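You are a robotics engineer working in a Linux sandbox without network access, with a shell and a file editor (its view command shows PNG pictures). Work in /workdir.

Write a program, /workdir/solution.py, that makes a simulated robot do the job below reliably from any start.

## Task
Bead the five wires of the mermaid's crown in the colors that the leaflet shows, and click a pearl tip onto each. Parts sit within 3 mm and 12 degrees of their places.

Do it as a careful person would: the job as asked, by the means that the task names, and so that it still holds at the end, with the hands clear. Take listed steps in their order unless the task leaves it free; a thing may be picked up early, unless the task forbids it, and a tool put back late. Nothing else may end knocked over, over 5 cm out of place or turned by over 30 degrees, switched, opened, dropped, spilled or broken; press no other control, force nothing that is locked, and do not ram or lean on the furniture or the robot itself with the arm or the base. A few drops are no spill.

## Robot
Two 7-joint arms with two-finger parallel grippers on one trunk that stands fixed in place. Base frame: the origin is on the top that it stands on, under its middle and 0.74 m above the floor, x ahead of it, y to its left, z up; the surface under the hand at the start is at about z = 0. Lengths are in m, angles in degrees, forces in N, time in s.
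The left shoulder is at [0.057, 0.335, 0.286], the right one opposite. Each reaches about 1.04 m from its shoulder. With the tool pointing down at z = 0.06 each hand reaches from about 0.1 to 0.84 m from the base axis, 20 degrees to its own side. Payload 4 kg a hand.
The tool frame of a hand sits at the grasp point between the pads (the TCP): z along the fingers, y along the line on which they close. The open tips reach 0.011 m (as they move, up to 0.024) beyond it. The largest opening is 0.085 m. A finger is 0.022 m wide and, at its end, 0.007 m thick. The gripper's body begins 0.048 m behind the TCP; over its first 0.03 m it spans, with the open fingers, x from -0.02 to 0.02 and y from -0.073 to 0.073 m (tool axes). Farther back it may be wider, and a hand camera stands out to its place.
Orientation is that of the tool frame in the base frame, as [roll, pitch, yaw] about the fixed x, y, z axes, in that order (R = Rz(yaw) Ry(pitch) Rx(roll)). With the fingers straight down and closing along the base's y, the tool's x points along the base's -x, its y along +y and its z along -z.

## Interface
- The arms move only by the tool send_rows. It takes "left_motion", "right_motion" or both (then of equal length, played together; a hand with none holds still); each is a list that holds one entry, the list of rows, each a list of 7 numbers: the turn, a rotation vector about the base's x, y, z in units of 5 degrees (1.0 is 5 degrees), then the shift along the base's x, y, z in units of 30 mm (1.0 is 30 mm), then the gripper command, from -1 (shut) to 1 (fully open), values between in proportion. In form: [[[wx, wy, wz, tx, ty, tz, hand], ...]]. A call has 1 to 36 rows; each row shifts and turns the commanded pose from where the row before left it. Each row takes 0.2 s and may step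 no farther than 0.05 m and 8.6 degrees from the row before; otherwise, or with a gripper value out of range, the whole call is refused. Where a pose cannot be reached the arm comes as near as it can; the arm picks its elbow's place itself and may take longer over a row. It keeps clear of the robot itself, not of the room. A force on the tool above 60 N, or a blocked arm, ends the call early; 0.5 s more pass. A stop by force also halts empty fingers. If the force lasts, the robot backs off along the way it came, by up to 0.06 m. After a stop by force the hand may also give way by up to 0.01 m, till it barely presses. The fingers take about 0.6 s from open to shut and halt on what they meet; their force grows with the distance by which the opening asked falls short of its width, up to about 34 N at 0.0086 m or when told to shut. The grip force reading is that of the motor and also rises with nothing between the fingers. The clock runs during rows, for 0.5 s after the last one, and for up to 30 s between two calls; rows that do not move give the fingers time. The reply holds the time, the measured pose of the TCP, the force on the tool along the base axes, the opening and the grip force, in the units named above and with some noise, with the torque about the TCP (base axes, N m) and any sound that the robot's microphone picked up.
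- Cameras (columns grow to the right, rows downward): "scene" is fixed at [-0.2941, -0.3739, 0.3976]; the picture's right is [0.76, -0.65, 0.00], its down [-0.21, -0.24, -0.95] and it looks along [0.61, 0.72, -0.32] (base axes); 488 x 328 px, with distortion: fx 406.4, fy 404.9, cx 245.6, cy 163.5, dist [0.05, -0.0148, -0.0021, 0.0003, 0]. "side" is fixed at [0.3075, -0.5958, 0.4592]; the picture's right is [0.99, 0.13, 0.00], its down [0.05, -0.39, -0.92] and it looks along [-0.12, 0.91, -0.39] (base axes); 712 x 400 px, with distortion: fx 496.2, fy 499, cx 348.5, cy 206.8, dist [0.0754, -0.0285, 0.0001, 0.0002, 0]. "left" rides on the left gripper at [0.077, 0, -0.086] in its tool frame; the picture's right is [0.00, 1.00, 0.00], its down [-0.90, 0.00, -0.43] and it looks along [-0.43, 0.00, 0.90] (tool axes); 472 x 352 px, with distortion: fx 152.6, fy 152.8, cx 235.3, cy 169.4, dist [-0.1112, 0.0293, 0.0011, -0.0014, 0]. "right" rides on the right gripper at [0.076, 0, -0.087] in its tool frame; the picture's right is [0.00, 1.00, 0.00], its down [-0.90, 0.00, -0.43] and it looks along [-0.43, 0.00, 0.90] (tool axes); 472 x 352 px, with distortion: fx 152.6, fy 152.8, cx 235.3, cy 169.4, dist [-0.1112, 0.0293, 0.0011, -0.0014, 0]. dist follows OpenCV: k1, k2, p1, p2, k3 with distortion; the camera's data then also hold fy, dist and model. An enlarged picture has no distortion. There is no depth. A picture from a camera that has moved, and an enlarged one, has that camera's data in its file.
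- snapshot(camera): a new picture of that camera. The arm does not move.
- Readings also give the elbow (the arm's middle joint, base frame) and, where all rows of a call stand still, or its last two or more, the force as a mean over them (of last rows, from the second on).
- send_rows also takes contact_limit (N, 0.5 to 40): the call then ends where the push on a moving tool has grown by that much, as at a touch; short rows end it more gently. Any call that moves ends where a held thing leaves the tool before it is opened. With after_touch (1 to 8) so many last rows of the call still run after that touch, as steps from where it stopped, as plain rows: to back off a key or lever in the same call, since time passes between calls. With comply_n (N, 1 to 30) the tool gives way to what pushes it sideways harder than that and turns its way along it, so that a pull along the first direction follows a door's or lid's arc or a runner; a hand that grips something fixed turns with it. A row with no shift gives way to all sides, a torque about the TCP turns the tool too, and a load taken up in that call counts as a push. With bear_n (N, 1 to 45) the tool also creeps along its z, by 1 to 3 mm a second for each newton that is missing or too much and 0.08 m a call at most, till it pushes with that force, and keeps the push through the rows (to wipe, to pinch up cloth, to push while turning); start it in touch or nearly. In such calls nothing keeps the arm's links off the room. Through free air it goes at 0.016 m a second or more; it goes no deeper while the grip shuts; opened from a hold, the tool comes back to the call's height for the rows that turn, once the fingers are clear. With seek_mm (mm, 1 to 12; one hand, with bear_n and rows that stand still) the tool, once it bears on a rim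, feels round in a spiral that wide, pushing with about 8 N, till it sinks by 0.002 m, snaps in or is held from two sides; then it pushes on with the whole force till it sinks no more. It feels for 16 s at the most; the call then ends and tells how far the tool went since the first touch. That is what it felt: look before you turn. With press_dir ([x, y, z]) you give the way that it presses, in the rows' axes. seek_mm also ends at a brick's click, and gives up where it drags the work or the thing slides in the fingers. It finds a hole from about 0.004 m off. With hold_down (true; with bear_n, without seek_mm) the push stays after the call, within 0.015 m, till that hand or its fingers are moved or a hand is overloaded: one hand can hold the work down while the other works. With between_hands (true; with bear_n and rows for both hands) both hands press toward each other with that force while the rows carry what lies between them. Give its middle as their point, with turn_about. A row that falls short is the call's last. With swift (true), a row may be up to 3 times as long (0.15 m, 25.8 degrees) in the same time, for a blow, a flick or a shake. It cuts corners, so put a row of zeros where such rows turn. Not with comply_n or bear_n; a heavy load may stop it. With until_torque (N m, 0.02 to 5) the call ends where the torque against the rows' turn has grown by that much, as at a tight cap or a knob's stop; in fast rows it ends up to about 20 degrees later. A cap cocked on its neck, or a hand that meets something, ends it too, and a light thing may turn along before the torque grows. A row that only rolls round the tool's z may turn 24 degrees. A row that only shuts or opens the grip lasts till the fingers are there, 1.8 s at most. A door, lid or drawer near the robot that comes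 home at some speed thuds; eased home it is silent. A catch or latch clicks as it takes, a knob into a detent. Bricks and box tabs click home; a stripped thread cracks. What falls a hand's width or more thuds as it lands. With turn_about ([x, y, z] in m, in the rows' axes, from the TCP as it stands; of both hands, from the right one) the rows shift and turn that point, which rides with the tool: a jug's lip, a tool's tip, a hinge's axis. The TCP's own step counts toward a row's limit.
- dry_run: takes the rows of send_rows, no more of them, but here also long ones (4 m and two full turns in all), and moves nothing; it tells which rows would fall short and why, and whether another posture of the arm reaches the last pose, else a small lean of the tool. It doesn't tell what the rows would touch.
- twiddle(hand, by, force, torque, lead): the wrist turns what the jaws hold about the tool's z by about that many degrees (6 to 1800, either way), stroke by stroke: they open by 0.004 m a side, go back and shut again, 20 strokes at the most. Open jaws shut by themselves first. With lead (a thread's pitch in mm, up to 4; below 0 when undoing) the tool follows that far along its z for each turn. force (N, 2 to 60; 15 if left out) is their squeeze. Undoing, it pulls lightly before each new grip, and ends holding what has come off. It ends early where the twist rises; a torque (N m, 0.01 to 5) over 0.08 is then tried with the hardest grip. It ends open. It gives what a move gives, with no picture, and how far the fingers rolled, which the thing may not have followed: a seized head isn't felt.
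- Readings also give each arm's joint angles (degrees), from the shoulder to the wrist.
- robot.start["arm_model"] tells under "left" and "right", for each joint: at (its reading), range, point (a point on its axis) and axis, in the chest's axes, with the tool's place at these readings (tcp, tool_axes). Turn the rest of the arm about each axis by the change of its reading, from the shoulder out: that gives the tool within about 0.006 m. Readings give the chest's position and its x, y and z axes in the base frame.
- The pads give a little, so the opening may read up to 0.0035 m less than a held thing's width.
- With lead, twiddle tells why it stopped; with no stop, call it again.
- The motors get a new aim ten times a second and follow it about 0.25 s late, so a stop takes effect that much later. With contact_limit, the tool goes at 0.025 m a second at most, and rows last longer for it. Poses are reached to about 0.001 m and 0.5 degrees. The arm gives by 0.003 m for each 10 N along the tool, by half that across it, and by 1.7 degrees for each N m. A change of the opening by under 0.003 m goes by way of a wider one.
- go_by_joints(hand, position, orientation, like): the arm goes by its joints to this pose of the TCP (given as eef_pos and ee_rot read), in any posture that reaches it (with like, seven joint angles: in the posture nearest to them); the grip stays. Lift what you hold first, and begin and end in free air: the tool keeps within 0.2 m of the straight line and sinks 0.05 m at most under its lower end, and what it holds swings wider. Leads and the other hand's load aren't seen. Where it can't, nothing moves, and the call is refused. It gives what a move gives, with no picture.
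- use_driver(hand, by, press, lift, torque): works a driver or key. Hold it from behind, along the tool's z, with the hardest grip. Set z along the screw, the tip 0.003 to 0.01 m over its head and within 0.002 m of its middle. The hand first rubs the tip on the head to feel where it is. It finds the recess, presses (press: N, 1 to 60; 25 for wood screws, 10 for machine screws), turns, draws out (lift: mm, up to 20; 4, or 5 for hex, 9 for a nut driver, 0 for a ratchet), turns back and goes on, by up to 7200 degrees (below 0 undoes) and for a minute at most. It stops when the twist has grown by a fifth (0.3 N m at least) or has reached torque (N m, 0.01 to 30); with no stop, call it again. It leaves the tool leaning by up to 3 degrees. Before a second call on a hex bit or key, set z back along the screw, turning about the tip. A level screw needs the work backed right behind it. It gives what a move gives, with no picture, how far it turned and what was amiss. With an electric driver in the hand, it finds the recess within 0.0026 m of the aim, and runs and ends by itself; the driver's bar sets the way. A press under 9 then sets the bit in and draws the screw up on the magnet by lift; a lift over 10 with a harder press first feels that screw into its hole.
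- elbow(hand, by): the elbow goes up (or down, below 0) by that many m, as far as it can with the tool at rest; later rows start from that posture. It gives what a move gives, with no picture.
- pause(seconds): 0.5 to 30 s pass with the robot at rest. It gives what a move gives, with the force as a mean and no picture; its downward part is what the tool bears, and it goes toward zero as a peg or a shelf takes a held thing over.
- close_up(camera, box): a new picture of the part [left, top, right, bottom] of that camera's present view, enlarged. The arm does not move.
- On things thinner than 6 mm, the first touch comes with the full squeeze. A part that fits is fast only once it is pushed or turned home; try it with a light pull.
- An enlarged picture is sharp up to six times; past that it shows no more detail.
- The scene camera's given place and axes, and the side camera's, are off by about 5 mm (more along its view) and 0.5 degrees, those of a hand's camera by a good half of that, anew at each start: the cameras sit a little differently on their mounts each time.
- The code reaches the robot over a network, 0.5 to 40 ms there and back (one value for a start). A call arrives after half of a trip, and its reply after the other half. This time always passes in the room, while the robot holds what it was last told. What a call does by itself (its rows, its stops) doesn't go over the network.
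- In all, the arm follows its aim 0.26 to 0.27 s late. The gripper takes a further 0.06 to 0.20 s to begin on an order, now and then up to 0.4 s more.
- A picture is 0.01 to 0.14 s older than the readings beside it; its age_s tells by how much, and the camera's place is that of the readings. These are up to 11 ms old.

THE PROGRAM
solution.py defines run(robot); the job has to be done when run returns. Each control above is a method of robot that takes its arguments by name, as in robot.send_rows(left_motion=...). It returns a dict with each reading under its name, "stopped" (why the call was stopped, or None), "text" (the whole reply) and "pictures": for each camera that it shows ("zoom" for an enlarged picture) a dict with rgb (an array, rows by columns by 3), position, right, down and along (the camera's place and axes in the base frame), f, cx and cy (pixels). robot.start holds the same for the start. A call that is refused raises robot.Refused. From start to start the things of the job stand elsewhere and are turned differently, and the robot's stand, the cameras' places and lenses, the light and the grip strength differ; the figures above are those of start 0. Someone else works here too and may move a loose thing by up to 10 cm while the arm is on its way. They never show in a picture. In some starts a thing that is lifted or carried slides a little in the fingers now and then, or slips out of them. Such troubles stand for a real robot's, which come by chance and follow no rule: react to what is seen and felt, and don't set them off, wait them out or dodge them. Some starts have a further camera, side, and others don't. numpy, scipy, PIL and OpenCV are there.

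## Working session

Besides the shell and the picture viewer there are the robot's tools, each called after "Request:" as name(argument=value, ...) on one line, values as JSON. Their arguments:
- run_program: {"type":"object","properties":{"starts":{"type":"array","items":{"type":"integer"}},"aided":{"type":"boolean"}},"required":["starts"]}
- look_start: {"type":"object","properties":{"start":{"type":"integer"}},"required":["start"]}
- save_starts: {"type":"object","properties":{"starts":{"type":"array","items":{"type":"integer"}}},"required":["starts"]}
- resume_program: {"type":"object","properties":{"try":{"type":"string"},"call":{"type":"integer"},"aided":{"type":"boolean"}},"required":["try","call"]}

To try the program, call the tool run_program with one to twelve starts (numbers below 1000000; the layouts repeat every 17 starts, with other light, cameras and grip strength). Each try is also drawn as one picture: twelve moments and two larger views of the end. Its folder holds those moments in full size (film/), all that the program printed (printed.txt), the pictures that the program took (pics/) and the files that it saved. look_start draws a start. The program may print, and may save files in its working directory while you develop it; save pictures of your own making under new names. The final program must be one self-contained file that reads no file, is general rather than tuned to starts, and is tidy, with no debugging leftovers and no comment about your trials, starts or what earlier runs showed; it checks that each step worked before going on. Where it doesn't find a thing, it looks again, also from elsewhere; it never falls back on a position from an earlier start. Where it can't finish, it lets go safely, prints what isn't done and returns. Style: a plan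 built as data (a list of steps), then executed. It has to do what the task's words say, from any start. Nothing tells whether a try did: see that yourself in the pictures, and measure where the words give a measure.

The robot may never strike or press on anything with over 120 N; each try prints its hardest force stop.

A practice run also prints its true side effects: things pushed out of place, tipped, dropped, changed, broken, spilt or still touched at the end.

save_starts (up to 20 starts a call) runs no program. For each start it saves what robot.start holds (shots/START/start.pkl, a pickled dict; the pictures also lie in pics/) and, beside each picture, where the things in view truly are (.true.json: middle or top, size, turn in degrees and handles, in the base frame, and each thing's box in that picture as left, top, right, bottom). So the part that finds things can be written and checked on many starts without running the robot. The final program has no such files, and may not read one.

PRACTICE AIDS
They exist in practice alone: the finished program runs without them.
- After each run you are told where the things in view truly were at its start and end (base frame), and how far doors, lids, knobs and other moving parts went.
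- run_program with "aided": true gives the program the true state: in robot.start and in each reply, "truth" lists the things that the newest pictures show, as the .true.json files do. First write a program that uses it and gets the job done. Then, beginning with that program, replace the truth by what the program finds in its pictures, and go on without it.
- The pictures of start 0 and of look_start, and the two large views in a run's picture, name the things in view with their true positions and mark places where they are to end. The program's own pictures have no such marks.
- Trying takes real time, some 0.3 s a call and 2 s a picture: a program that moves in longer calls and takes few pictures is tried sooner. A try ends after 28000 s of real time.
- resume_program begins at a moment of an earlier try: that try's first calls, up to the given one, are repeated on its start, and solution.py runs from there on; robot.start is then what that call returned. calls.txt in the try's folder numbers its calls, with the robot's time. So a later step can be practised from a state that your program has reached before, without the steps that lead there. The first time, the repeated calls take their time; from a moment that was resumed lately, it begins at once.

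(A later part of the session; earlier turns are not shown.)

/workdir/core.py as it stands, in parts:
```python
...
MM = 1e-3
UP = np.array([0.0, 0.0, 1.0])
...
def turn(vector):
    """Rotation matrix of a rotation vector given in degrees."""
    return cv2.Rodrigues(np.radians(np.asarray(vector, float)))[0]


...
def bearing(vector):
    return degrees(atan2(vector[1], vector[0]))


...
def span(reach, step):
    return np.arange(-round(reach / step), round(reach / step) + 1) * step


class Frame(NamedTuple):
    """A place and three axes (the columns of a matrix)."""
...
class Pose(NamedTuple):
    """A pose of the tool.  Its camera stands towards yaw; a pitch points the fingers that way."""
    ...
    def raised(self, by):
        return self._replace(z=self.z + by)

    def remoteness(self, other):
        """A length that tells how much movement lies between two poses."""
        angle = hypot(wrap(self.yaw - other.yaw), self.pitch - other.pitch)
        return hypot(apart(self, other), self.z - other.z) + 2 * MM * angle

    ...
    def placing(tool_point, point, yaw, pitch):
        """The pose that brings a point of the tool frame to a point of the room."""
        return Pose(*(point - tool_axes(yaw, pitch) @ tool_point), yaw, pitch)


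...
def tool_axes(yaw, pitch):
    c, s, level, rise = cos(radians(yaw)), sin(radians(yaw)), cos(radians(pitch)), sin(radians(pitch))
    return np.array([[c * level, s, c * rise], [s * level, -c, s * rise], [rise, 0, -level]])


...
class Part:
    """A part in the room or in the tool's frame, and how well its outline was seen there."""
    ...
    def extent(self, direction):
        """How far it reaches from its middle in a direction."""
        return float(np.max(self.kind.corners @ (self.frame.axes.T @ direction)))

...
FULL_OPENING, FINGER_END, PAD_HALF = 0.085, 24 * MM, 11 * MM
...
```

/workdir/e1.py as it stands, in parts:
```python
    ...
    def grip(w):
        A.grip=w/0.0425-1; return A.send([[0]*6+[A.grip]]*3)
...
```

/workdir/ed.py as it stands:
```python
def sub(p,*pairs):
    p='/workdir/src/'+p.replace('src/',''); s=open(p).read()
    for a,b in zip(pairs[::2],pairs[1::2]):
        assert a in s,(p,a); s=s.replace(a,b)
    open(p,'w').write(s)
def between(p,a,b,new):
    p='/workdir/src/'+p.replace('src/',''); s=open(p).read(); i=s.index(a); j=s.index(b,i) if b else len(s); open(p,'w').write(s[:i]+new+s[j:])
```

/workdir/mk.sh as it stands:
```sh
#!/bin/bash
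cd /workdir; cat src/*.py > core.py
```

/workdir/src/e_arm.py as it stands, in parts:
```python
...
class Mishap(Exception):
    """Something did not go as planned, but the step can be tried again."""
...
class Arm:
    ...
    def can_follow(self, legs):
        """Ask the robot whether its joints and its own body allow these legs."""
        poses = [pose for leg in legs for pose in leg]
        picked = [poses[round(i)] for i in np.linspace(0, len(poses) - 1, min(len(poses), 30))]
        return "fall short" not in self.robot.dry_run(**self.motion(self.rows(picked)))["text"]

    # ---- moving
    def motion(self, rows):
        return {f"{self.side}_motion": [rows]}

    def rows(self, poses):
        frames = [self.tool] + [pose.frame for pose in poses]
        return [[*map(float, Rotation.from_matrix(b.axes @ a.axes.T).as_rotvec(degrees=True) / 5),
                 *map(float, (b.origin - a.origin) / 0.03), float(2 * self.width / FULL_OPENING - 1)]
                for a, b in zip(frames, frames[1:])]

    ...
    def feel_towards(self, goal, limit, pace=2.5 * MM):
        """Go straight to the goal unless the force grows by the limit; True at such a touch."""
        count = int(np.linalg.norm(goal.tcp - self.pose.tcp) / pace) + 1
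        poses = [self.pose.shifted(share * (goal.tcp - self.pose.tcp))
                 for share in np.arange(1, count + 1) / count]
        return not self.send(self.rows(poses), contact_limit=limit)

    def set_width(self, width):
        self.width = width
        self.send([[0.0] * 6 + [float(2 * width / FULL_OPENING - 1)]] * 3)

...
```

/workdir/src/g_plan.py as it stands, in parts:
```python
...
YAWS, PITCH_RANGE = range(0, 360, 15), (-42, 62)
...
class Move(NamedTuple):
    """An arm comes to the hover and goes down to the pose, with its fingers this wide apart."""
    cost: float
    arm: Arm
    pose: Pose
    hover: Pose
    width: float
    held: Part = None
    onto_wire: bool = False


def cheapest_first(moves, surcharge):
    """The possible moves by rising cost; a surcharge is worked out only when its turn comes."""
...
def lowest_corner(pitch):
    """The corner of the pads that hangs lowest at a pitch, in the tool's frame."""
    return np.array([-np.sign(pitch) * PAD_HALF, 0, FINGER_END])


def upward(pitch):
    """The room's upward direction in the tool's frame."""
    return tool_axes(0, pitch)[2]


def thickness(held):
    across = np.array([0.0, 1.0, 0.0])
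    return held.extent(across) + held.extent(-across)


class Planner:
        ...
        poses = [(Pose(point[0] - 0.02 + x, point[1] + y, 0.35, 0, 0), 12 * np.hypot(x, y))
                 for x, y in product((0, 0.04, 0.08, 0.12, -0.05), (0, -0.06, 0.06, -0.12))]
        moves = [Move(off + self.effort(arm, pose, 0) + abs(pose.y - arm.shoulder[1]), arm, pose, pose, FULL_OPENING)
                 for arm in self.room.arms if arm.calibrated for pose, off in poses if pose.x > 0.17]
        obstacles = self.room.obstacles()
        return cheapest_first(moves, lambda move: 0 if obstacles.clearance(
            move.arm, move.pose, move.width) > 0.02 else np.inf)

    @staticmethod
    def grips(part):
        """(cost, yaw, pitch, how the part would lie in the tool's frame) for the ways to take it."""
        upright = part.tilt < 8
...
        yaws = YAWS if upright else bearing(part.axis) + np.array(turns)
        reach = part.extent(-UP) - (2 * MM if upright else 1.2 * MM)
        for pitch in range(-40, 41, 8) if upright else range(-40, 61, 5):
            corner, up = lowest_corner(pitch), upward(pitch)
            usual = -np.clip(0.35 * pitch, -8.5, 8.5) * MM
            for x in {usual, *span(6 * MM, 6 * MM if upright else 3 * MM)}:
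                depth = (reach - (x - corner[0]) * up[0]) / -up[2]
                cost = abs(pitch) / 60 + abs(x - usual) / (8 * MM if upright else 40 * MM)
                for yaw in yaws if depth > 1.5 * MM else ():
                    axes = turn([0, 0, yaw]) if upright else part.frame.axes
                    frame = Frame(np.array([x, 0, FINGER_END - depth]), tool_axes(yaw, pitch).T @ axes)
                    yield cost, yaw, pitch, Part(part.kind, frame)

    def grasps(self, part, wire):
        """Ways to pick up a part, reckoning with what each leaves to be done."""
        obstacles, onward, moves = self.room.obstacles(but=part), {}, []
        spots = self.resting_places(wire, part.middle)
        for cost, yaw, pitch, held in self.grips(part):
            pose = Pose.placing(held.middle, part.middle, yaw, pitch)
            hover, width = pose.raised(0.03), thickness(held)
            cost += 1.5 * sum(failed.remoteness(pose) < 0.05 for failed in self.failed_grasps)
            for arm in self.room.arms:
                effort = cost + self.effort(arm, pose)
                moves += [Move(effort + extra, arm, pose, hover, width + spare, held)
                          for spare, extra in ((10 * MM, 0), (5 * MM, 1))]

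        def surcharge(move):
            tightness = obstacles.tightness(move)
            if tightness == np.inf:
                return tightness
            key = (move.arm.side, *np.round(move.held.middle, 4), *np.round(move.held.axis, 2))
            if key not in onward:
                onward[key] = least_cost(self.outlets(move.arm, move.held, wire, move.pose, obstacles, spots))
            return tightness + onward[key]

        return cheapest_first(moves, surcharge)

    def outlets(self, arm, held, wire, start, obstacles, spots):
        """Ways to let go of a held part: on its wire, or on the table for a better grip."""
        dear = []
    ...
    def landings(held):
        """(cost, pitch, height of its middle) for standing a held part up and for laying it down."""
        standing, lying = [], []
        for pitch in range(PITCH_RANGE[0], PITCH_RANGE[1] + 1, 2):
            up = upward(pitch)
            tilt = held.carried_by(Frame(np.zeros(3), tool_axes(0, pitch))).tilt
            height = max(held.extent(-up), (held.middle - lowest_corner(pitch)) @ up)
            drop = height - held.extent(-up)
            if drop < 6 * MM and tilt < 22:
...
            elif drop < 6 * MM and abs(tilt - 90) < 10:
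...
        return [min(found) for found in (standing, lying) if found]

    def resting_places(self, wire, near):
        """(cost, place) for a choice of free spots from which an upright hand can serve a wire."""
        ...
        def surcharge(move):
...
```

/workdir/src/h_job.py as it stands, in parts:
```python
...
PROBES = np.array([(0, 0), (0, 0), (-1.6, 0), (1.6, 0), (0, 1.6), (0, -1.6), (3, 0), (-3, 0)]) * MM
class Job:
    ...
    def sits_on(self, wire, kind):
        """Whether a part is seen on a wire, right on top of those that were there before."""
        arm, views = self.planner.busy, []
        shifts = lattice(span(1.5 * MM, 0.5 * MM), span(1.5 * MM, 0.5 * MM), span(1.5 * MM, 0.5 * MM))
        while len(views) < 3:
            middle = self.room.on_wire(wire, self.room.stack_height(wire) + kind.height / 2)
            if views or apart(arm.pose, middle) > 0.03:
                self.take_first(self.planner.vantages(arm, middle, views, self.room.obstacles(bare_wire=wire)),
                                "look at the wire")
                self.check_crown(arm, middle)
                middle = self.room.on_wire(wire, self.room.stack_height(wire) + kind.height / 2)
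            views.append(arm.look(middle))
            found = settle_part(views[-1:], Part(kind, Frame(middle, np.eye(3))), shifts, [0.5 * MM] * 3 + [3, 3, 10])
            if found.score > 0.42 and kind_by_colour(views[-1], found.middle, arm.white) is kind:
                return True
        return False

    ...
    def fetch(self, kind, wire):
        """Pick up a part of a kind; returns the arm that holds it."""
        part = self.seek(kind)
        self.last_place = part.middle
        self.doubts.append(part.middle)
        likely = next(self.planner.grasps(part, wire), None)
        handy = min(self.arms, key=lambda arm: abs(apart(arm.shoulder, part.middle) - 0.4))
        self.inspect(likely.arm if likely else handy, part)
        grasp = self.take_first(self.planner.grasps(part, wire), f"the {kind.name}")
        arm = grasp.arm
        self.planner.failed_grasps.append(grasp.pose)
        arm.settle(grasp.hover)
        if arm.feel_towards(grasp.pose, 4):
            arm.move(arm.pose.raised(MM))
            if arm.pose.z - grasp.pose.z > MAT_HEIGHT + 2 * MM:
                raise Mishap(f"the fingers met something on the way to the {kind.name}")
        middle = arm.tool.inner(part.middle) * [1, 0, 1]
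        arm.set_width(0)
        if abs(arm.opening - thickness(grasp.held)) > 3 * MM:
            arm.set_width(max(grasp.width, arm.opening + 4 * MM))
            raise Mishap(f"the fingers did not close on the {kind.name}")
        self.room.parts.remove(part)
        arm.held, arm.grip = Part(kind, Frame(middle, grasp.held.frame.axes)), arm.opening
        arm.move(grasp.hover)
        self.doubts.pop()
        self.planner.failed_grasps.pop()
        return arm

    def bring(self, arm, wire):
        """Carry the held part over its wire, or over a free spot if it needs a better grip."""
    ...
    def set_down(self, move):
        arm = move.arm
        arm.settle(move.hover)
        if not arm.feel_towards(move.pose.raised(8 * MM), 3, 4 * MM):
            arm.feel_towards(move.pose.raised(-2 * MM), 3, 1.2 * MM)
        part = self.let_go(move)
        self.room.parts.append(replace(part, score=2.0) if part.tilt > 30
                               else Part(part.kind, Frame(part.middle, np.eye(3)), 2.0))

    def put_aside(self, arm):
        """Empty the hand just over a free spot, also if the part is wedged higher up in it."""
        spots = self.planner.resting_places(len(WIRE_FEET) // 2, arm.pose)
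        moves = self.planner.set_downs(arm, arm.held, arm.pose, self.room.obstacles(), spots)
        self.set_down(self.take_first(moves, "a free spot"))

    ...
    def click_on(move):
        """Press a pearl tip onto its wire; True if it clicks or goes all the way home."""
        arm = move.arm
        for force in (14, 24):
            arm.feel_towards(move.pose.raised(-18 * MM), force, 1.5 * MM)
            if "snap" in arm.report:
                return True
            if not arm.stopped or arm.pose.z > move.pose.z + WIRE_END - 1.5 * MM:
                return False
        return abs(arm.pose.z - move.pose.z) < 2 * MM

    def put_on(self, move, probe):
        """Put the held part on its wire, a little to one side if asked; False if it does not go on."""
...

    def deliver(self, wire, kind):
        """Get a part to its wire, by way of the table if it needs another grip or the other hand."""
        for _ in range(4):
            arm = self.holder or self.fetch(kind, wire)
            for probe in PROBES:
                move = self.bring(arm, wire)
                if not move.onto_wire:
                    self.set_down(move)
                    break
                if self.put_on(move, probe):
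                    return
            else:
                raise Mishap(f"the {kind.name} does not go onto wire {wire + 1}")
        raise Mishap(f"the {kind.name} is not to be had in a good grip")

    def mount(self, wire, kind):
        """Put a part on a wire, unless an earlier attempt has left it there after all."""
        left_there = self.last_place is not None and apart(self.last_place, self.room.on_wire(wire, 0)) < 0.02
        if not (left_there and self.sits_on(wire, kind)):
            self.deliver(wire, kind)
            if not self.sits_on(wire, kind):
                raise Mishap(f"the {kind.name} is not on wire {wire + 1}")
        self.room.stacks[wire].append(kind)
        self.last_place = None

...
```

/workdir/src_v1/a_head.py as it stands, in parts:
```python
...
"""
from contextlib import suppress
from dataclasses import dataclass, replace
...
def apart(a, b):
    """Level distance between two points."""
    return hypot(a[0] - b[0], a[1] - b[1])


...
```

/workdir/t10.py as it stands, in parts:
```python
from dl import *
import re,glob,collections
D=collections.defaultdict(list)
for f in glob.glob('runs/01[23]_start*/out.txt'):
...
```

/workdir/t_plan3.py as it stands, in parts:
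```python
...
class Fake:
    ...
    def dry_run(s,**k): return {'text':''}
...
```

```bash
cd /workdir; python - <<'E'
from ed import *
between('g_plan.py','    @staticmethod\n    def grips(','        def surcharge(move):\n            tightness','''    @staticmethod
    def grips(part, rough):
        """(cost, yaw, pitch, how the part would lie in the tool's frame) for the ways to take it.

        Rough grips come from any side and may use the very corner of the pads.
        """
        upright = part.tilt < 8
        turns = (0, 180, 90, 270) if abs(part.tilt - 90) < 12 else (0, 180)
        yaws = YAWS if upright or rough else bearing(part.axis) + np.array(turns)
        reach = part.extent(-UP) - (2 * MM if upright and not rough else 1.2 * MM)
        for pitch in range(-40, 41, 8) if upright and not rough else range(-40, 61, 5):
            corner, up = lowest_corner(pitch), upward(pitch)
            usual = -np.clip(0.35 * pitch, -8.5, 8.5) * MM
            for x in {usual, *span(9 * MM if rough else 6 * MM, 6 * MM if upright and not rough else 3 * MM)}:
                depth = (reach - (x - corner[0]) * up[0]) / -up[2]
                cost = abs(pitch) / 60 + abs(x - usual) / (8 * MM if upright or rough else 40 * MM)
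                for yaw in yaws if depth > 1.5 * MM else ():
                    axes = turn([0, 0, yaw]) if upright else part.frame.axes
                    frame = Frame(np.array([x, 0, FINGER_END - depth]), tool_axes(yaw, pitch).T @ axes)
                    yield cost, yaw, pitch, Part(part.kind, frame)

    def grasps(self, part, wire):
        """Ways to pick up a part, reckoning with what each leaves to be done."""
        obstacles, onward = self.room.obstacles(but=part), {}
        spots = self.resting_places(wire, part.middle)

        def moves(rough):
            for cost, yaw, pitch, held in self.grips(part, rough):
                pose = Pose.placing(held.middle, part.middle, yaw, pitch)
                hover, width = pose.raised(0.03), thickness(held)
                cost += 1.5 * sum(failed.remoteness(pose) < 0.05 for failed in self.failed_grasps)
                for arm in self.room.arms:
                    effort = cost + self.effort(arm, pose)
                    for spare, extra in ((10 * MM, 0), (4 * MM, 1)):
                        yield Move(effort + extra, arm, pose, hover, width + spare, held, rough=rough)

''')
sub('g_plan.py','''        return cheapest_first(moves, surcharge)

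    def outlets''','''        return chain(cheapest_first(moves(False), surcharge), cheapest_first(moves(True), obstacles.tightness))

    def outlets''','''    onto_wire: bool = False
''','''    onto_wire: bool = False
    rough: bool = False
''','''            if drop < 6 * MM and tilt < 22:
                standing.append((tilt / 15 + drop / (4 * MM), pitch, height))
            elif drop < 6 * MM and abs(tilt - 90) < 10:
                lying.append((3 + abs(tilt - 90) / 15 + drop / (4 * MM) + abs(pitch) / 90, pitch, height))
''','''            if drop < 6 * MM and tilt < 20:
                standing.append((tilt / 10 + drop / (4 * MM), pitch, height))
            else:
                lying.append((3 + abs(tilt - 90) / 15 + drop / (2 * MM) + abs(pitch) / 90, pitch, height))
''')
E
./mk.sh; (timeout 500 python t_drop.py 1 0 50 > v/p1.txt 2>&1 &) ; timeout 500 python t_drop.py 2 4 50 > v/p2.txt 2>&1; sleep 30; cat v/p1.txt v/p2.txt
```

```text
11 pink zone 0 r35 a51 up rel 138 None 5
15 pear zone 2 r78 a-73 lying rel -43 None 4
14 pear zone 2 r75 a71 lying rel -22 None 4
9 yell zone 0 r35 a-24 up rel -147 None 3
12 pear zone 0 r35 a58 lying rel -101 None 4
16 pear zone 0 r30 a11 lying rel -93 None 3
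14 pear zone 0 r32 a24 lying rel 165 None 4
16 pear zone 0 r33 a-57 lying rel 77 None 4
0 0 14 16
0 1 14 18
1 0 1 1
1 1 1 1
2 0 5 5
2 1 7 9
13 pear zone 1 r59 a-22 lying rel -172 None 5
12 pear zone 0 r36 a-12 lying rel 73 None 5
9 yell zone 0 r32 a24 up rel 165 None 4
14 pear zone 0 r38 a10 up rel 179 None 5
6 teal zone 0 r36 a-29 lying rel 1 None 5
7 yell zone 0 r36 a22 lying rel 129 None 5
13 pear zone 0 r36 a-63 lying rel 83 None 5
0 0 9 11
0 1 17 21
1 0 2 2
1 1 0 1
2 0 6 6
2 1 9 9
```

```bash
cd /workdir; python - <<'E'
from ed import *
sub('a_head.py','from contextlib','import re\nfrom contextlib')
sub('e_arm.py','''        """Ask the robot whether its joints and its own body allow these legs."""''','''        """Ask the robot whether it can go along these legs; next to its body, nearly will do."""''','''        return "fall short" not in self.robot.dry_run(**self.motion(self.rows(picked)))["text"]
''','''        answer = self.robot.dry_run(**self.motion(self.rows(picked)))["text"]
        nearly = re.search(r"row (\\d+): the arm would meet the robot's body; short by ([\\d.]+) m", answer)
        if nearly and not self.held:
            return int(nearly[1]) >= len(picked) - 1 and float(nearly[2]) < 7 * MM
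        return "fall short" not in answer
''')
sub('h_job.py','''            if views or apart(arm.pose, middle) > 0.03:''','''            if views or np.linalg.norm(arm.pose.tcp - middle) > 0.12 or apart(arm.pose, middle) > 0.03:''',
'''        """Pick up a part of a kind; returns the arm that holds it."""''','''        """Pick up a part of a kind; False if the grip is only good for moving it."""''',
'''        if abs(arm.opening - thickness(grasp.held)) > 3 * MM:
            arm.set_width(max(grasp.width, arm.opening + 4 * MM))
''','''        excess = arm.opening - thickness(grasp.held)
        if arm.opening < 8 * MM or excess > 3 * MM:
            arm.set_width(max(grasp.width, arm.opening + 4 * MM))
''','''        self.planner.failed_grasps.pop()
        return arm
''','''        self.planner.failed_grasps.pop()
        return not grasp.rough and excess > -3 * MM
''','''            arm.feel_towards(move.pose.raised(-2 * MM), 3, 1.2 * MM)
''','''            arm.feel_towards(move.pose.raised(-2 * MM), 3, 1.2 * MM)
        if arm.stopped:
            arm.move(arm.pose.raised(MM))
''','''        """Press a pearl tip onto its wire; True if it clicks or goes all the way home."""''','''        """Press a pearl tip onto its wire; True if it clicks, or is home and withstands a light pull."""''',
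'''        return abs(arm.pose.z - move.pose.z) < 2 * MM
''','''        return abs(arm.pose.z - move.pose.z) < 2 * MM and arm.feel_towards(arm.pose.raised(4 * MM), 2.5, MM)
''')
between('h_job.py','    def deliver(','    def mount(','''    def thread(self, arm, wire):
        """Put the held part on its wire; False if it has to be set down for a better grip."""
        for probe in PROBES:
            move = self.bring(arm, wire)
            if not move.onto_wire:
                self.set_down(move)
                return False
            if self.put_on(move, probe):
                return True
        raise Mishap(f"the {arm.held.kind.name} does not go onto wire {wire + 1}")

    def deliver(self, wire, kind):
        """Get a part to its wire, by way of the table if it needs another grip or the other hand."""
        for _ in range(5):
            if self.holder:
                self.put_aside(self.holder)
            if self.fetch(kind, wire) and self.thread(self.holder, wire):
                return
        raise Mishap(f"the {kind.name} is not to be had in a good grip")

''')
E
./mkdev.sh; python t_plan3.py 3 16 7 2>&1 | cut -c1-400
```

```text
16 33s sim435 init cal6 cal5^^^ survey puR0 teR0 yeR0 teR8 puR0 ye^R0 teL-16 yeR0 puR0 yeL-8 puL0 piR-24 peR-8 peR0 pe^^R55(3.4) pe^^L0 end
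7 170s sim503 init cal7^^ cal7^^^ survey pu^^L8 teL0 yeL0 te^^R45(4.4) pu^L0 yeL0 teL0 yeL0 pu^^R0 yeR-8 pu^R0 pi^^L-24(3.3) pe^R-8 pe^R0 pe^R0 peR0>-4T90>(6.0)^L-15>62T13>(5.0)^L0 end
```

Request:
run_program(starts=[18,19,20,22,23,24,25,27,28,29,30,31], aided=true)

```text
start 18: the program ran to its end; ended at 865 s after 530 calls; force stops 0; side effects: none; picture: runs/014_start18/film.png
truly, at the start (base frame, m): purple bead middle [0.391, -0.032, 0.012], turned 116.0 degrees; teal bead middle [0.361, 0.5, 0.008], turned -7.0 degrees; yellow bead middle [0.284, -0.071, 0.005], turned -103.0 degrees; purple bead middle [0.178, -0.051, 0.007], turned -81.0 degrees; yellow bead middle [0.196, 0.341, 0.005], turned 178.0 degrees; teal bead middle [0.479, 0.529, 0.008], turned -144.0 degrees; yellow bead middle [0.373, 0.324, 0.008], turned 154.0 degrees; pink bead middle [0.262, 0.012, 0.011], turned -56.0 degrees; teal bead middle [0.164, 0.198, 0.008], turned 175.0 degrees; yellow bead middle [0.116, 0.17, 0.005], turned -34.0 degrees; purple bead middle [0.427, 0.399, 0.012], turned -28.0 degrees; purple bead middle [0.21, 0.286, 0.007], turned -142.0 degrees; pearl tip middle [0.344, 0.571, 0.009], turned -17.0 degrees; pearl tip middle [0.403, 0.497, 0.009], turned -49.0 degrees; pearl tip middle [0.286, 0.329, 0.009], turned -55.0 degrees; pearl tip middle [0.143, 0.121, 0.009], turned -165.0 degrees
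truly, at the end (base frame, m): purple bead middle [0.294, 0.257, 0.073], turned 113.0 degrees; teal bead middle [0.276, 0.229, 0.058], turned 68.0 degrees; yellow bead middle [0.277, 0.229, 0.045], turned -90.0 degrees; purple bead middle [0.325, 0.269, 0.047], turned -56.0 degrees; yellow bead middle [0.279, 0.196, 0.061], turned -150.0 degrees; teal bead middle [0.279, 0.196, 0.048], turned 138.0 degrees; yellow bead middle [0.277, 0.229, 0.071], turned 132.0 degrees; pink bead middle [0.277, 0.229, 0.082], turned -58.0 degrees; teal bead middle [0.295, 0.257, 0.048], turned 173.0 degrees; yellow bead middle [0.294, 0.257, 0.061], turned -37.0 degrees; purple bead middle [0.28, 0.196, 0.073], turned -85.0 degrees; purple bead middle [0.303, 0.172, 0.047], turned -102.0 degrees; pearl tip middle [0.303, 0.172, 0.063], turned -77.0 degrees; pearl tip middle [0.28, 0.196, 0.089], turned -153.0 degrees; pearl tip middle [0.294, 0.257, 0.089], turned -56.0 degrees; pearl tip middle [0.276, 0.229, 0.096], turned -164.0 degrees
Mishap in 'mount a purple bead on wire 1': the fingers did not close on the purple bead.
The crown is finished.

start 19: the program ran to its end; ended at 794 s after 502 calls; force stops 0; side effects: none; picture: runs/014_start19/film.png
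truly, at the start (base frame, m): purple bead middle [0.125, -0.11, 0.007], turned 52.0 degrees; teal bead middle [0.509, 0.505, 0.008], turned -95.0 degrees; yellow bead middle [0.461, -0.103, 0.005], turned 30.0 degrees; purple bead middle [0.345, -0.052, 0.012], turned 95.0 degrees; yellow bead middle [0.173, 0.397, 0.005], turned -42.0 degrees; teal bead middle [0.152, 0.177, 0.008], turned -73.0 degrees; yellow bead middle [0.088, 0.035, 0.005], turned 72.0 degrees; pink bead middle [0.371, -0.021, 0.011], turned -29.0 degrees; teal bead middle [0.14, 0.027, 0.008], turned 122.0 degrees; yellow bead middle [0.17, 0.122, 0.005], turned -117.0 degrees; purple bead middle [0.204, 0.424, 0.007], turned 117.0 degrees; purple bead middle [0.267, 0.576, 0.007], turned -148.0 degrees; pearl tip middle [0.17, 0.491, 0.009], turned -68.0 degrees; pearl tip middle [0.145, 0.364, 0.009], turned 32.0 degrees; pearl tip middle [0.445, 0.449, 0.014], turned -71.0 degrees; pearl tip middle [0.145, -0.055, 0.009], turned -90.0 degrees
truly, at the end (base frame, m): purple bead middle [0.327, 0.266, 0.047], turned 102.0 degrees; teal bead middle [0.278, 0.227, 0.058], turned -84.0 degrees; yellow bead middle [0.277, 0.228, 0.071], turned 27.0 degrees; purple bead middle [0.304, 0.17, 0.047], turned 152.0 degrees; yellow bead middle [0.281, 0.194, 0.061], turned -66.0 degrees; teal bead middle [0.281, 0.194, 0.048], turned -80.0 degrees; yellow bead middle [0.278, 0.227, 0.045], turned 51.0 degrees; pink bead middle [0.277, 0.228, 0.082], turned -34.0 degrees; teal bead middle [0.295, 0.255, 0.048], turned 178.0 degrees; yellow bead middle [0.295, 0.255, 0.061], turned -120.0 degrees; purple bead middle [0.295, 0.255, 0.073], turned 118.0 degrees; purple bead middle [0.281, 0.194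, 0.073], turned 133.0 degrees; pearl tip middle [0.281, 0.195, 0.089], turned -66.0 degrees; pearl tip middle [0.303, 0.171, 0.063], turned -36.0 degrees; pearl tip middle [0.277, 0.228, 0.097], turned -90.0 degrees; pearl tip middle [0.295, 0.256, 0.089], turned 130.0 degrees
Mishap in 'mount a pearl tip on wire 2': the fingers did not close on the pearl tip.
The crown is finished.

start 20: the program ran to its end; ended at 706 s after 464 calls; force stops 0; side effects: none; picture: runs/014_start20/film.png
truly, at the start (base frame, m): purple bead middle [0.123, 0.029, 0.007], turned -140.0 degrees; teal bead middle [0.237, 0.302, 0.008], turned -67.0 degrees; yellow bead middle [0.216, 0.221, 0.005], turned -156.0 degrees; purple bead middle [0.49, -0.12, 0.007], turned 135.0 degrees; yellow bead middle [0.296, 0.403, 0.007], turned -136.0 degrees; teal bead middle [0.187, 0.127, 0.008], turned 87.0 degrees; yellow bead middle [0.186, 0.048, 0.005], turned -95.0 degrees; pink bead middle [0.429, -0.13, 0.006], turned -37.0 degrees; teal bead middle [0.27, 0.358, 0.008], turned -23.0 degrees; yellow bead middle [0.306, 0.239, 0.005], turned -37.0 degrees; purple bead middle [0.436, 0.354, 0.012], turned 89.0 degrees; purple bead middle [0.481, 0.522, 0.007], turned -125.0 degrees; pearl tip middle [0.417, 0.444, 0.014], turned 128.0 degrees; pearl tip middle [0.326, 0.314, 0.014], turned 81.0 degrees; pearl tip middle [0.554, 0.432, 0.009], turned 36.0 degrees; pearl tip middle [0.143, -0.002, 0.009], turned -131.0 degrees
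truly, at the end (base frame, m): purple bead middle [0.359, 0.231, 0.047], turned -95.0 degrees; teal bead middle [0.318, 0.155, 0.048], turned -48.0 degrees; yellow bead middle [0.318, 0.155, 0.061], turned -138.0 degrees; purple bead middle [0.343, 0.133, 0.047], turned 168.0 degrees; yellow bead middle [0.313, 0.188, 0.071], turned 165.0 degrees; teal bead middle [0.329, 0.217, 0.048], turned 71.0 degrees; yellow bead middle [0.329, 0.217, 0.061], turned -94.0 degrees; pink bead middle [0.313, 0.188, 0.082], turned -2.0 degrees; teal bead middle [0.313, 0.187, 0.058], turned -22.0 degrees; yellow bead middle [0.313, 0.187, 0.045], turned -96.0 degrees; purple bead middle [0.329, 0.217, 0.073], turned 78.0 degrees; purple bead middle [0.318, 0.155, 0.073], turned 164.0 degrees; pearl tip middle [0.359, 0.23, 0.063], turned 114.0 degrees; pearl tip middle [0.329, 0.217, 0.089], turned 82.0 degrees; pearl tip middle [0.313, 0.188, 0.097], turned -8.0 degrees; pearl tip middle [0.318, 0.155, 0.088], turned -159.0 degrees
The crown is finished.

start 22: the program ran to its end; ended at 701 s after 471 calls; force stops 0; side effects: none; picture: runs/014_start22/film.png
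truly, at the start (base frame, m): purple bead middle [0.361, -0.287, 0.012], turned 173.0 degrees; teal bead middle [0.38, 0.055, 0.013], turned -84.0 degrees; yellow bead middle [0.131, -0.2, 0.005], turned 103.0 degrees; purple bead middle [0.112, -0.133, 0.007], turned -21.0 degrees; yellow bead middle [0.176, 0.176, 0.005], turned 95.0 degrees; teal bead middle [0.336, 0.266, 0.008], turned 23.0 degrees; yellow bead middle [0.162, -0.053, 0.005], turned 154.0 degrees; pink bead middle [0.243, 0.017, 0.006], turned 52.0 degrees; teal bead middle [0.174, 0.025, 0.008], turned -150.0 degrees; yellow bead middle [0.312, -0.381, 0.005], turned 84.0 degrees; purple bead middle [0.236, 0.22, 0.007], turned 48.0 degrees; purple bead middle [0.209, 0.041, 0.007], turned 98.0 degrees; pearl tip middle [0.34, 0.163, 0.014], turned 52.0 degrees; pearl tip middle [0.447, 0.178, 0.014], turned -106.0 degrees; pearl tip middle [0.166, 0.093, 0.009], turned -29.0 degrees; pearl tip middle [0.206, -0.13, 0.009], turned -77.0 degrees
truly, at the end (base frame, m): purple bead middle [0.294, -0.029, 0.073], turned -163.0 degrees; teal bead middle [0.282, -0.089, 0.048], turned -84.0 degrees; yellow bead middle [0.278, -0.057, 0.045], turned 10.0 degrees; purple bead middle [0.325, -0.016, 0.047], turned -20.0 degrees; yellow bead middle [0.281, -0.09, 0.061], turned 91.0 degrees; teal bead middle [0.277, -0.057, 0.058], turned -71.0 degrees; yellow bead middle [0.294, -0.028, 0.061], turned 152.0 degrees; pink bead middle [0.277, -0.057, 0.082], turned 36.0 degrees; teal bead middle [0.294, -0.029, 0.048], turned -152.0 degrees; yellow bead middle [0.278, -0.057, 0.071], turned 112.0 degrees; purple bead middle [0.305, -0.113, 0.047], turned 25.0 degrees; purple bead middle [0.282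, -0.091, 0.073], turned 94.0 degrees; pearl tip middle [0.324, -0.016, 0.063], turned 52.0 degrees; pearl tip middle [0.294, -0.028, 0.089], turned -108.0 degrees; pearl tip middle [0.282, -0.09, 0.089], turned -13.0 degrees; pearl tip middle [0.277, -0.057, 0.096], turned -63.0 degrees
The crown is finished.

start 23: the program ran to its end; ended at 795 s after 515 calls; force stops 0; side effects: none; picture: runs/014_start23/film.png
truly, at the start (base frame, m): purple bead middle [0.158, -0.057, 0.007], turned -90.0 degrees; teal bead middle [0.414, 0.397, 0.013], turned -117.0 degrees; yellow bead middle [0.23, 0.202, 0.005], turned 52.0 degrees; purple bead middle [0.14, 0.105, 0.007], turned -104.0 degrees; yellow bead middle [0.107, 0.499, 0.005], turned 68.0 degrees; teal bead middle [0.469, 0.415, 0.013], turned 125.0 degrees; yellow bead middle [0.191, 0.162, 0.005], turned -16.0 degrees; pink bead middle [0.161, 0.317, 0.006], turned -3.0 degrees; teal bead middle [0.385, -0.107, 0.008], turned -85.0 degrees; yellow bead middle [0.114, -0.032, 0.005], turned -141.0 degrees; purple bead middle [0.212, 0.318, 0.007], turned 92.0 degrees; purple bead middle [0.244, 0.289, 0.007], turned 53.0 degrees; pearl tip middle [0.1, 0.201, 0.009], turned 95.0 degrees; pearl tip middle [0.207, 0.511, 0.009], turned 153.0 degrees; pearl tip middle [0.424, 0.554, 0.009], turned 78.0 degrees; pearl tip middle [0.381, -0.06, 0.014], turned -77.0 degrees
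truly, at the end (base frame, m): purple bead middle [0.326, 0.267, 0.047], turned -95.0 degrees; teal bead middle [0.28, 0.194, 0.048], turned -167.0 degrees; yellow bead middle [0.295, 0.256, 0.061], turned 63.0 degrees; purple bead middle [0.305, 0.17, 0.047], turned -72.0 degrees; yellow bead middle [0.28, 0.194, 0.061], turned -24.0 degrees; teal bead middle [0.277, 0.227, 0.058], turned 15.0 degrees; yellow bead middle [0.278, 0.227, 0.071], turned -23.0 degrees; pink bead middle [0.277, 0.227, 0.082], turned 4.0 degrees; teal bead middle [0.295, 0.256, 0.048], turned -74.0 degrees; yellow bead middle [0.277, 0.227, 0.045], turned -84.0 degrees; purple bead middle [0.28, 0.194, 0.073], turned 102.0 degrees; purple bead middle [0.294, 0.255, 0.073], turned 48.0 degrees; pearl tip middle [0.277, 0.227, 0.097], turned 151.0 degrees; pearl tip middle [0.281, 0.194, 0.089], turned 19.0 degrees; pearl tip middle [0.304, 0.17, 0.063], turned 32.0 degrees; pearl tip middle [0.326, 0.267, 0.063], turned -83.0 degrees
The crown is finished.

start 24: the program ran to its end; ended at 1359 s after 798 calls; force stops 0; side effects: none; picture: runs/014_start24/film.png
truly, at the start (base frame, m): purple bead middle [0.253, -0.358, 0.007], turned 146.0 degrees; teal bead middle [0.215, 0.053, 0.008], turned 149.0 degrees; yellow bead middle [0.188, 0.005, 0.005], turned 48.0 degrees; purple bead middle [0.148, -0.015, 0.007], turned 84.0 degrees; yellow bead middle [0.524, 0.214, 0.005], turned 128.0 degrees; teal bead middle [0.305, 0.035, 0.008], turned 162.0 degrees; yellow bead middle [0.178, -0.048, 0.005], turned -20.0 degrees; pink bead middle [0.137, -0.348, 0.006], turned 155.0 degrees; teal bead middle [0.13, -0.06, 0.008], turned -4.0 degrees;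 yellow bead middle [0.319, -0.299, 0.01], turned -164.0 degrees; purple bead middle [0.129, 0.16, 0.007], turned 179.0 degrees; purple bead middle [0.122, -0.14, 0.007], turned 95.0 degrees; pearl tip middle [0.102, 0.044, 0.009], turned 126.0 degrees; pearl tip middle [0.242, 0.017, 0.009], turned -30.0 degrees; pearl tip middle [0.362, 0.034, 0.007], turned 173.0 degrees; pearl tip middle [0.443, -0.326, 0.009], turned 143.0 degrees
truly, at the end (base frame, m): purple bead middle [0.328, -0.017, 0.047], turned -162.0 degrees; teal bead middle [0.296, -0.026, 0.048], turned 140.0 degrees; yellow bead middle [0.277, -0.052, 0.045], turned 8.0 degrees; purple bead middle [0.277, -0.085, 0.073], turned 70.0 degrees; yellow bead middle [0.276, -0.052, 0.071], turned 27.0 degrees; teal bead middle [0.277, -0.052, 0.058], turned 29.0 degrees; yellow bead middle [0.295, -0.025, 0.061], turned -33.0 degrees; pink bead middle [0.276, -0.052, 0.082], turned 90.0 degrees; teal bead middle [0.277, -0.085, 0.048], turned -14.0 degrees; yellow bead middle [0.277, -0.085, 0.061], turned -119.0 degrees; purple bead middle [0.298, -0.111, 0.047], turned -149.0 degrees; purple bead middle [0.296, -0.025, 0.073], turned 85.0 degrees; pearl tip middle [0.296, -0.026, 0.089], turned 120.0 degrees; pearl tip middle [0.276, -0.053, 0.097], turned -50.0 degrees; pearl tip middle [0.298, -0.111, 0.063], turned -135.0 degrees; pearl tip middle [0.277, -0.086, 0.089], turned 169.0 degrees
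Mishap in 'mount a pink bead on wire 3': the fingers did not close on the pink bead.
Mishap in 'mount a pink bead on wire 3': the fingers did not close on the pink bead.
Mishap in 'mount a pink bead on wire 3': the fingers did not close on the pink bead.
Mishap in 'mount a pink bead on wire 3': the pink bead is not where it was.
Mishap in 'mount a pearl tip on wire 5': the pearl tip does not go onto wire 5.
The crown is finished.

start 25: the program ran to its end; ended at 818 s after 508 calls; force stops 0; side effects: none; picture: runs/014_start25/film.png
truly, at the start (base frame, m): purple bead middle [0.099, -0.071, 0.007], turned -25.0 degrees; teal bead middle [0.19, 0.353, 0.008], turned -170.0 degrees; yellow bead middle [0.133, 0.254, 0.005], turned -38.0 degrees; purple bead middle [0.269, 0.123, 0.007], turned 55.0 degrees; yellow bead middle [0.182, 0.294, 0.005], turned 42.0 degrees; teal bead middle [0.145, 0.51, 0.008], turned -21.0 degrees; yellow bead middle [0.435, -0.063, 0.005], turned 130.0 degrees; pink bead middle [0.212, 0.037, 0.011], turned 138.0 degrees; teal bead middle [0.135, 0.149, 0.008], turned 35.0 degrees; yellow bead middle [0.218, 0.267, 0.005], turned -84.0 degrees; purple bead middle [0.429, 0.456, 0.012], turned 30.0 degrees; purple bead middle [0.526, 0.47, 0.007], turned 45.0 degrees; pearl tip middle [0.218, 0.322, 0.009], turned -150.0 degrees; pearl tip middle [0.145, 0.446, 0.009], turned 167.0 degrees; pearl tip middle [0.199, 0.166, 0.009], turned -65.0 degrees; pearl tip middle [0.052, 0.158, 0.009], turned -147.0 degrees
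truly, at the end (base frame, m): purple bead middle [0.328, 0.267, 0.047], turned 45.0 degrees; teal bead middle [0.296, 0.256, 0.048], turned -100.0 degrees; yellow bead middle [0.281, 0.196, 0.061], turned 17.0 degrees; purple bead middle [0.304, 0.171, 0.047], turned 94.0 degrees; yellow bead middle [0.278, 0.228, 0.045], turned 66.0 degrees; yellow bead middle [0.297, 0.256, 0.061], turned 126.0 degrees; pink bead middle [0.278, 0.229, 0.082], turned 118.0 degrees; teal bead middle [0.281, 0.196, 0.048], turned 27.0 degrees; yellow bead middle [0.279, 0.229, 0.071], turned -74.0 degrees; purple bead middle [0.281, 0.196, 0.073], turned -50.0 degrees; purple bead middle [0.297, 0.256, 0.073], turned 27.0 degrees; pearl tip middle [0.328, 0.267, 0.063], turned -167.0 degrees; pearl tip middle [0.303, 0.171, 0.063], turned -178.0 degrees; pearl tip middle [0.281, 0.196, 0.089], turned -50.0 degrees; pearl tip middle [0.296, 0.257, 0.089], turned 152.0 degrees; pearl tip middle [0.278, 0.229, 0.096], turned 13.0 degrees
Mishap in 'mount a pearl tip on wire 3': the fingers did not close on the pearl tip.
The crown is finished.

start 27: the program ran to its end; ended at 947 s after 602 calls; force stops 0; side effects: none; picture: runs/014_start27/film.png
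truly, at the start (base frame, m): purple bead middle [0.378, -0.026, 0.012], turned -107.0 degrees; teal bead middle [0.357, 0.425, 0.013], turned -36.0 degrees; yellow bead middle [0.187, 0.171, 0.005], turned -172.0 degrees; purple bead middle [0.116, -0.075, 0.007], turned 85.0 degrees; yellow bead middle [0.444, 0.547, 0.005], turned 9.0 degrees; teal bead middle [0.446, 0.445, 0.013], turned -82.0 degrees; yellow bead middle [0.299, 0.012, 0.01], turned -173.0 degrees; pink bead middle [0.211, 0.322, 0.006], turned 78.0 degrees; teal bead middle [0.405, 0.335, 0.013], turned 32.0 degrees; yellow bead middle [0.19, -0.065, 0.005], turned -58.0 degrees; purple bead middle [0.198, 0.394, 0.007], turned 30.0 degrees; purple bead middle [0.515, 0.52, 0.007], turned -131.0 degrees; pearl tip middle [0.342, 0.518, 0.009], turned 63.0 degrees; pearl tip middle [0.242, 0.291, 0.009], turned -85.0 degrees; pearl tip middle [0.387, 0.389, 0.014], turned -53.0 degrees; pearl tip middle [0.395, -0.097, 0.009], turned 143.0 degrees
truly, at the end (base frame, m): purple bead middle [0.3, 0.174, 0.047], turned -52.0 degrees; teal bead middle [0.297, 0.259, 0.048], turned -71.0 degrees; yellow bead middle [0.278, 0.233, 0.045], turned 180.0 degrees; purple bead middle [0.33, 0.267, 0.047], turned 17.0 degrees; yellow bead middle [0.279, 0.199, 0.061], turned -84.0 degrees; teal bead middle [0.278, 0.233, 0.058], turned -87.0 degrees; yellow bead middle [0.278, 0.232, 0.071], turned -106.0 degrees; pink bead middle [0.278, 0.232, 0.082], turned 74.0 degrees; teal bead middle [0.279, 0.199, 0.048], turned 39.0 degrees; yellow bead middle [0.298, 0.26, 0.061], turned -61.0 degrees; purple bead middle [0.198, 0.394, 0.007], turned 30.0 degrees; purple bead middle [0.297, 0.259, 0.073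], turned -149.0 degrees; pearl tip middle [0.342, 0.518, 0.009], turned 63.0 degrees; pearl tip middle [0.3, 0.173, 0.063], turned -100.0 degrees; pearl tip middle [0.298, 0.259, 0.089], turned -38.0 degrees; pearl tip middle [0.33, 0.268, 0.063], turned 157.0 degrees
Mishap in 'mount a purple bead on wire 2': there is no clear way to look closely.
Mishap in 'mount a purple bead on wire 4': there is no clear way to look closely.
Mishap in 'mount a purple bead on wire 4': there is no clear way to look closely.
Mishap in 'mount a purple bead on wire 4': there is no clear way to look closely.
Giving up 'mount a purple bead on wire 4': no purple bead is to be found.
Not done: mount a purple bead on wire 4; mount a pearl tip on wire 4.

start 28: the program ran to its end; ended at 961 s after 614 calls; force stops 0; side effects: none; picture: runs/014_start28/film.png
truly, at the start (base frame, m): purple bead middle [0.288, 0.05, 0.012], turned 135.0 degrees; teal bead middle [0.426, 0.564, 0.008], turned 149.0 degrees; yellow bead middle [0.07, 0.076, 0.005], turned 46.0 degrees; purple bead middle [0.179, -0.069, 0.007], turned -94.0 degrees; yellow bead middle [0.301, 0.573, 0.005], turned -76.0 degrees; teal bead middle [0.29, 0.378, 0.013], turned -61.0 degrees; yellow bead middle [0.127, 0.156, 0.005], turned -13.0 degrees; pink bead middle [0.219, 0.165, 0.006], turned 117.0 degrees; teal bead middle [0.48, -0.085, 0.008], turned -75.0 degrees; yellow bead middle [0.215, 0.264, 0.005], turned -77.0 degrees; purple bead middle [0.201, 0.468, 0.007], turned -89.0 degrees; purple bead middle [0.242, 0.293, 0.007], turned -120.0 degrees; pearl tip middle [0.192, 0.295, 0.009], turned 43.0 degrees; pearl tip middle [0.388, 0.423, 0.014], turned -108.0 degrees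; pearl tip middle [0.44, 0.403, 0.014], turned -43.0 degrees; pearl tip middle [0.361, 0.038, 0.014], turned -32.0 degrees
truly, at the end (base frame, m): purple bead middle [0.299, 0.173, 0.047], turned 179.0 degrees; teal bead middle [0.279, 0.232, 0.058], turned 172.0 degrees; yellow bead middle [0.279, 0.232, 0.045], turned 37.0 degrees; purple bead middle [0.33, 0.266, 0.047], turned -104.0 degrees; yellow bead middle [0.279, 0.231, 0.071], turned -80.0 degrees; teal bead middle [0.278, 0.198, 0.048], turned -69.0 degrees; yellow bead middle [0.299, 0.258, 0.061], turned -21.0 degrees; pink bead middle [0.279, 0.231, 0.082], turned 119.0 degrees; teal bead middle [0.299, 0.258, 0.048], turned -119.0 degrees; yellow bead middle [0.279, 0.199, 0.061], turned -84.0 degrees; purple bead middle [0.279, 0.199, 0.073], turned -8.0 degrees; purple bead middle [0.298, 0.258, 0.073], turned -131.0 degrees; pearl tip middle [0.279, 0.198, 0.089], turned 87.0 degrees; pearl tip middle [0.299, 0.258, 0.089], turned -142.0 degrees; pearl tip middle [0.278, 0.231, 0.096], turned -41.0 degrees; pearl tip middle [0.331, 0.266, 0.063], turned -37.0 degrees
Mishap in 'mount a purple bead on wire 4': the purple bead is not on wire 4.
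Mishap in 'mount a purple bead on wire 4': the purple bead does not keep still in the fingers.
Mishap in 'mount a pearl tip on wire 5': the pearl tip is not where it was.
The crown is finished.

start 29: the program ran to its end; ended at 948 s after 642 calls; force stops 0; side effects: none; picture: runs/014_start29/film.png
truly, at the start (base frame, m): purple bead middle [0.381, -0.053, 0.012], turned 48.0 degrees; teal bead middle [0.431, 0.43, 0.013], turned 3.0 degrees; yellow bead middle [0.128, 0.118, 0.005], turned -109.0 degrees; purple bead middle [0.419, -0.079, 0.007], turned 45.0 degrees; yellow bead middle [0.28, 0.279, 0.005], turned -10.0 degrees; teal bead middle [0.276, 0.368, 0.013], turned 67.0 degrees; yellow bead middle [0.223, 0.039, 0.01], turned 18.0 degrees; pink bead middle [0.198, 0.174, 0.006], turned -79.0 degrees; teal bead middle [0.158, 0.228, 0.008], turned 33.0 degrees; yellow bead middle [0.411, -0.041, 0.007], turned 48.0 degrees; purple bead middle [0.257, 0.544, 0.007], turned 2.0 degrees; purple bead middle [0.212, 0.263, 0.007], turned -1.0 degrees; pearl tip middle [0.295, 0.459, 0.014], turned 71.0 degrees; pearl tip middle [0.431, 0.362, 0.014], turned -99.0 degrees; pearl tip middle [0.459, 0.555, 0.009], turned 65.0 degrees; pearl tip middle [0.196, 0.305, 0.009], turned 134.0 degrees
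truly, at the end (base frame, m): purple bead middle [0.3, 0.173, 0.047], turned 82.0 degrees; teal bead middle [0.28, 0.233, 0.058], turned 20.0 degrees; yellow bead middle [0.28, 0.232, 0.045], turned -114.0 degrees; purple bead middle [0.333, 0.267, 0.047], turned 42.0 degrees; yellow bead middle [0.28, 0.233, 0.071], turned -71.0 degrees; teal bead middle [0.28, 0.2, 0.048], turned 76.0 degrees; yellow bead middle [0.301, 0.259, 0.061], turned 42.0 degrees; pink bead middle [0.28, 0.233, 0.082], turned -81.0 degrees; teal bead middle [0.301, 0.259, 0.048], turned 114.0 degrees; yellow bead middle [0.279, 0.2, 0.061], turned 111.0 degrees; purple bead middle [0.279, 0.199, 0.073], turned -115.0 degrees; purple bead middle [0.3, 0.259, 0.073], turned 9.0 degrees; pearl tip middle [0.333, 0.266, 0.064], turned 51.0 degrees; pearl tip middle [0.3, 0.259, 0.089], turned -98.0 degrees; pearl tip middle [0.299, 0.173, 0.063], turned 6.0 degrees; pearl tip middle [0.279, 0.2, 0.089], turned -167.0 degrees
Mishap in 'mount a pink bead on wire 3': the pink bead does not go onto wire 3.
The crown is finished.

start 30: the program ran to its end; ended at 894 s after 571 calls; force stops 0; side effects: none; picture: runs/014_start30/film.png
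truly, at the start (base frame, m): purple bead middle [0.167, -0.375, 0.007], turned 73.0 degrees; teal bead middle [0.315, 0.256, 0.008], turned 44.0 degrees; yellow bead middle [0.174, -0.296, 0.005], turned 150.0 degrees; purple bead middle [0.358, -0.296, 0.007], turned -89.0 degrees; yellow bead middle [0.514, 0.211, 0.005], turned -132.0 degrees; teal bead middle [0.204, 0.031, 0.008], turned -2.0 degrees; yellow bead middle [0.176, 0.061, 0.005], turned -81.0 degrees; pink bead middle [0.239, 0.057, 0.006], turned 100.0 degrees; teal bead middle [0.304, -0.273, 0.013], turned 169.0 degrees; yellow bead middle [0.316, -0.35, 0.005], turned -42.0 degrees; purple bead middle [0.176, -0.001, 0.007], turned -176.0 degrees; purple bead middle [0.194, 0.271, 0.007], turned -26.0 degrees; pearl tip middle [0.546, 0.197, 0.009], turned 127.0 degrees; pearl tip middle [0.141, -0.016, 0.009], turned -145.0 degrees; pearl tip middle [0.332, 0.082, 0.014], turned 95.0 degrees; pearl tip middle [0.462, -0.358, 0.009], turned 134.0 degrees
truly, at the end (base frame, m): purple bead middle [0.326, -0.015, 0.047], turned 93.0 degrees; teal bead middle [0.281, -0.088, 0.048], turned -5.0 degrees; yellow bead middle [0.294, -0.027, 0.061], turned 100.0 degrees; purple bead middle [0.281, -0.088, 0.073], turned -92.0 degrees; yellow bead middle [0.281, -0.088, 0.061], turned 179.0 degrees; teal bead middle [0.295, -0.027, 0.048], turned -22.0 degrees; yellow bead middle [0.278, -0.057, 0.045], turned -112.0 degrees; teal bead middle [0.278, -0.057, 0.058], turned 141.0 degrees; yellow bead middle [0.278, -0.057, 0.071], turned -59.0 degrees; purple bead middle [0.295, -0.027, 0.073], turned -151.0 degrees; purple bead middle [0.304, -0.112, 0.047], turned -75.0 degrees; pearl tip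 middle [0.281, -0.089, 0.093], turned 59.0 degrees; pearl tip middle [0.278, -0.056, 0.096], turned -167.0 degrees; pearl tip middle [0.295, -0.028, 0.089], turned 102.0 degrees; pearl tip middle [0.305, -0.113, 0.063], turned 164.0 degrees; pearl tip middle [0.326, -0.016, 0.063], turned 35.0 degrees
Mishap in 'mount a teal bead on wire 2': the teal bead is not where it was.
The crown is finished.

start 31: the program ran to its end; ended at 848 s after 527 calls; force stops 0; side effects: none; picture: runs/014_start31/film.png
truly, at the start (base frame, m): purple bead middle [0.163, -0.332, 0.007], turned -104.0 degrees; teal bead middle [0.316, 0.159, 0.013], turned -79.0 degrees; yellow bead middle [0.174, -0.11, 0.005], turned 166.0 degrees; purple bead middle [0.275, -0.252, 0.012], turned 107.0 degrees; yellow bead middle [0.219, 0.009, 0.005], turned 106.0 degrees; teal bead middle [0.34, 0.286, 0.008], turned -161.0 degrees; yellow bead middle [0.097, -0.138, 0.005], turned -89.0 degrees; pink bead middle [0.125, -0.013, 0.006], turned -141.0 degrees; teal bead middle [0.26, -0.324, 0.013], turned -13.0 degrees; yellow bead middle [0.159, -0.18, 0.005], turned 56.0 degrees; purple bead middle [0.528, 0.166, 0.007], turned -141.0 degrees; purple bead middle [0.45, 0.218, 0.007], turned 168.0 degrees; pearl tip middle [0.221, 0.245, 0.009], turned 75.0 degrees; pearl tip middle [0.152, 0.178, 0.009], turned -87.0 degrees; pearl tip middle [0.157, 0.012, 0.009], turned 127.0 degrees; pearl tip middle [0.28, 0.037, 0.009], turned -41.0 degrees
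truly, at the end (base frame, m): purple bead middle [0.318, -0.018, 0.047], turned -130.0 degrees; teal bead middle [0.289, -0.034, 0.048], turned -135.0 degrees; yellow bead middle [0.288, -0.035, 0.061], turned -175.0 degrees; purple bead middle [0.288, -0.034, 0.073], turned 95.0 degrees; yellow bead middle [0.275, -0.065, 0.045], turned 82.0 degrees; teal bead middle [0.283, -0.097, 0.048], turned 156.0 degrees; yellow bead middle [0.283, -0.097, 0.061], turned -86.0 degrees; pink bead middle [0.275, -0.065, 0.082], turned -139.0 degrees; teal bead middle [0.274, -0.065, 0.058], turned -24.0 degrees; yellow bead middle [0.275, -0.065, 0.071], turned 40.0 degrees; purple bead middle [0.31, -0.117, 0.047], turned -164.0 degrees; purple bead middle [0.284, -0.097, 0.073], turned 90.0 degrees; pearl tip middle [0.288, -0.035, 0.089], turned 75.0 degrees; pearl tip middle [0.31, -0.117, 0.063], turned -162.0 degrees; pearl tip middle [0.275, -0.065, 0.097], turned 128.0 degrees; pearl tip middle [0.284, -0.097, 0.089], turned -26.0 degrees
The crown is finished.
```

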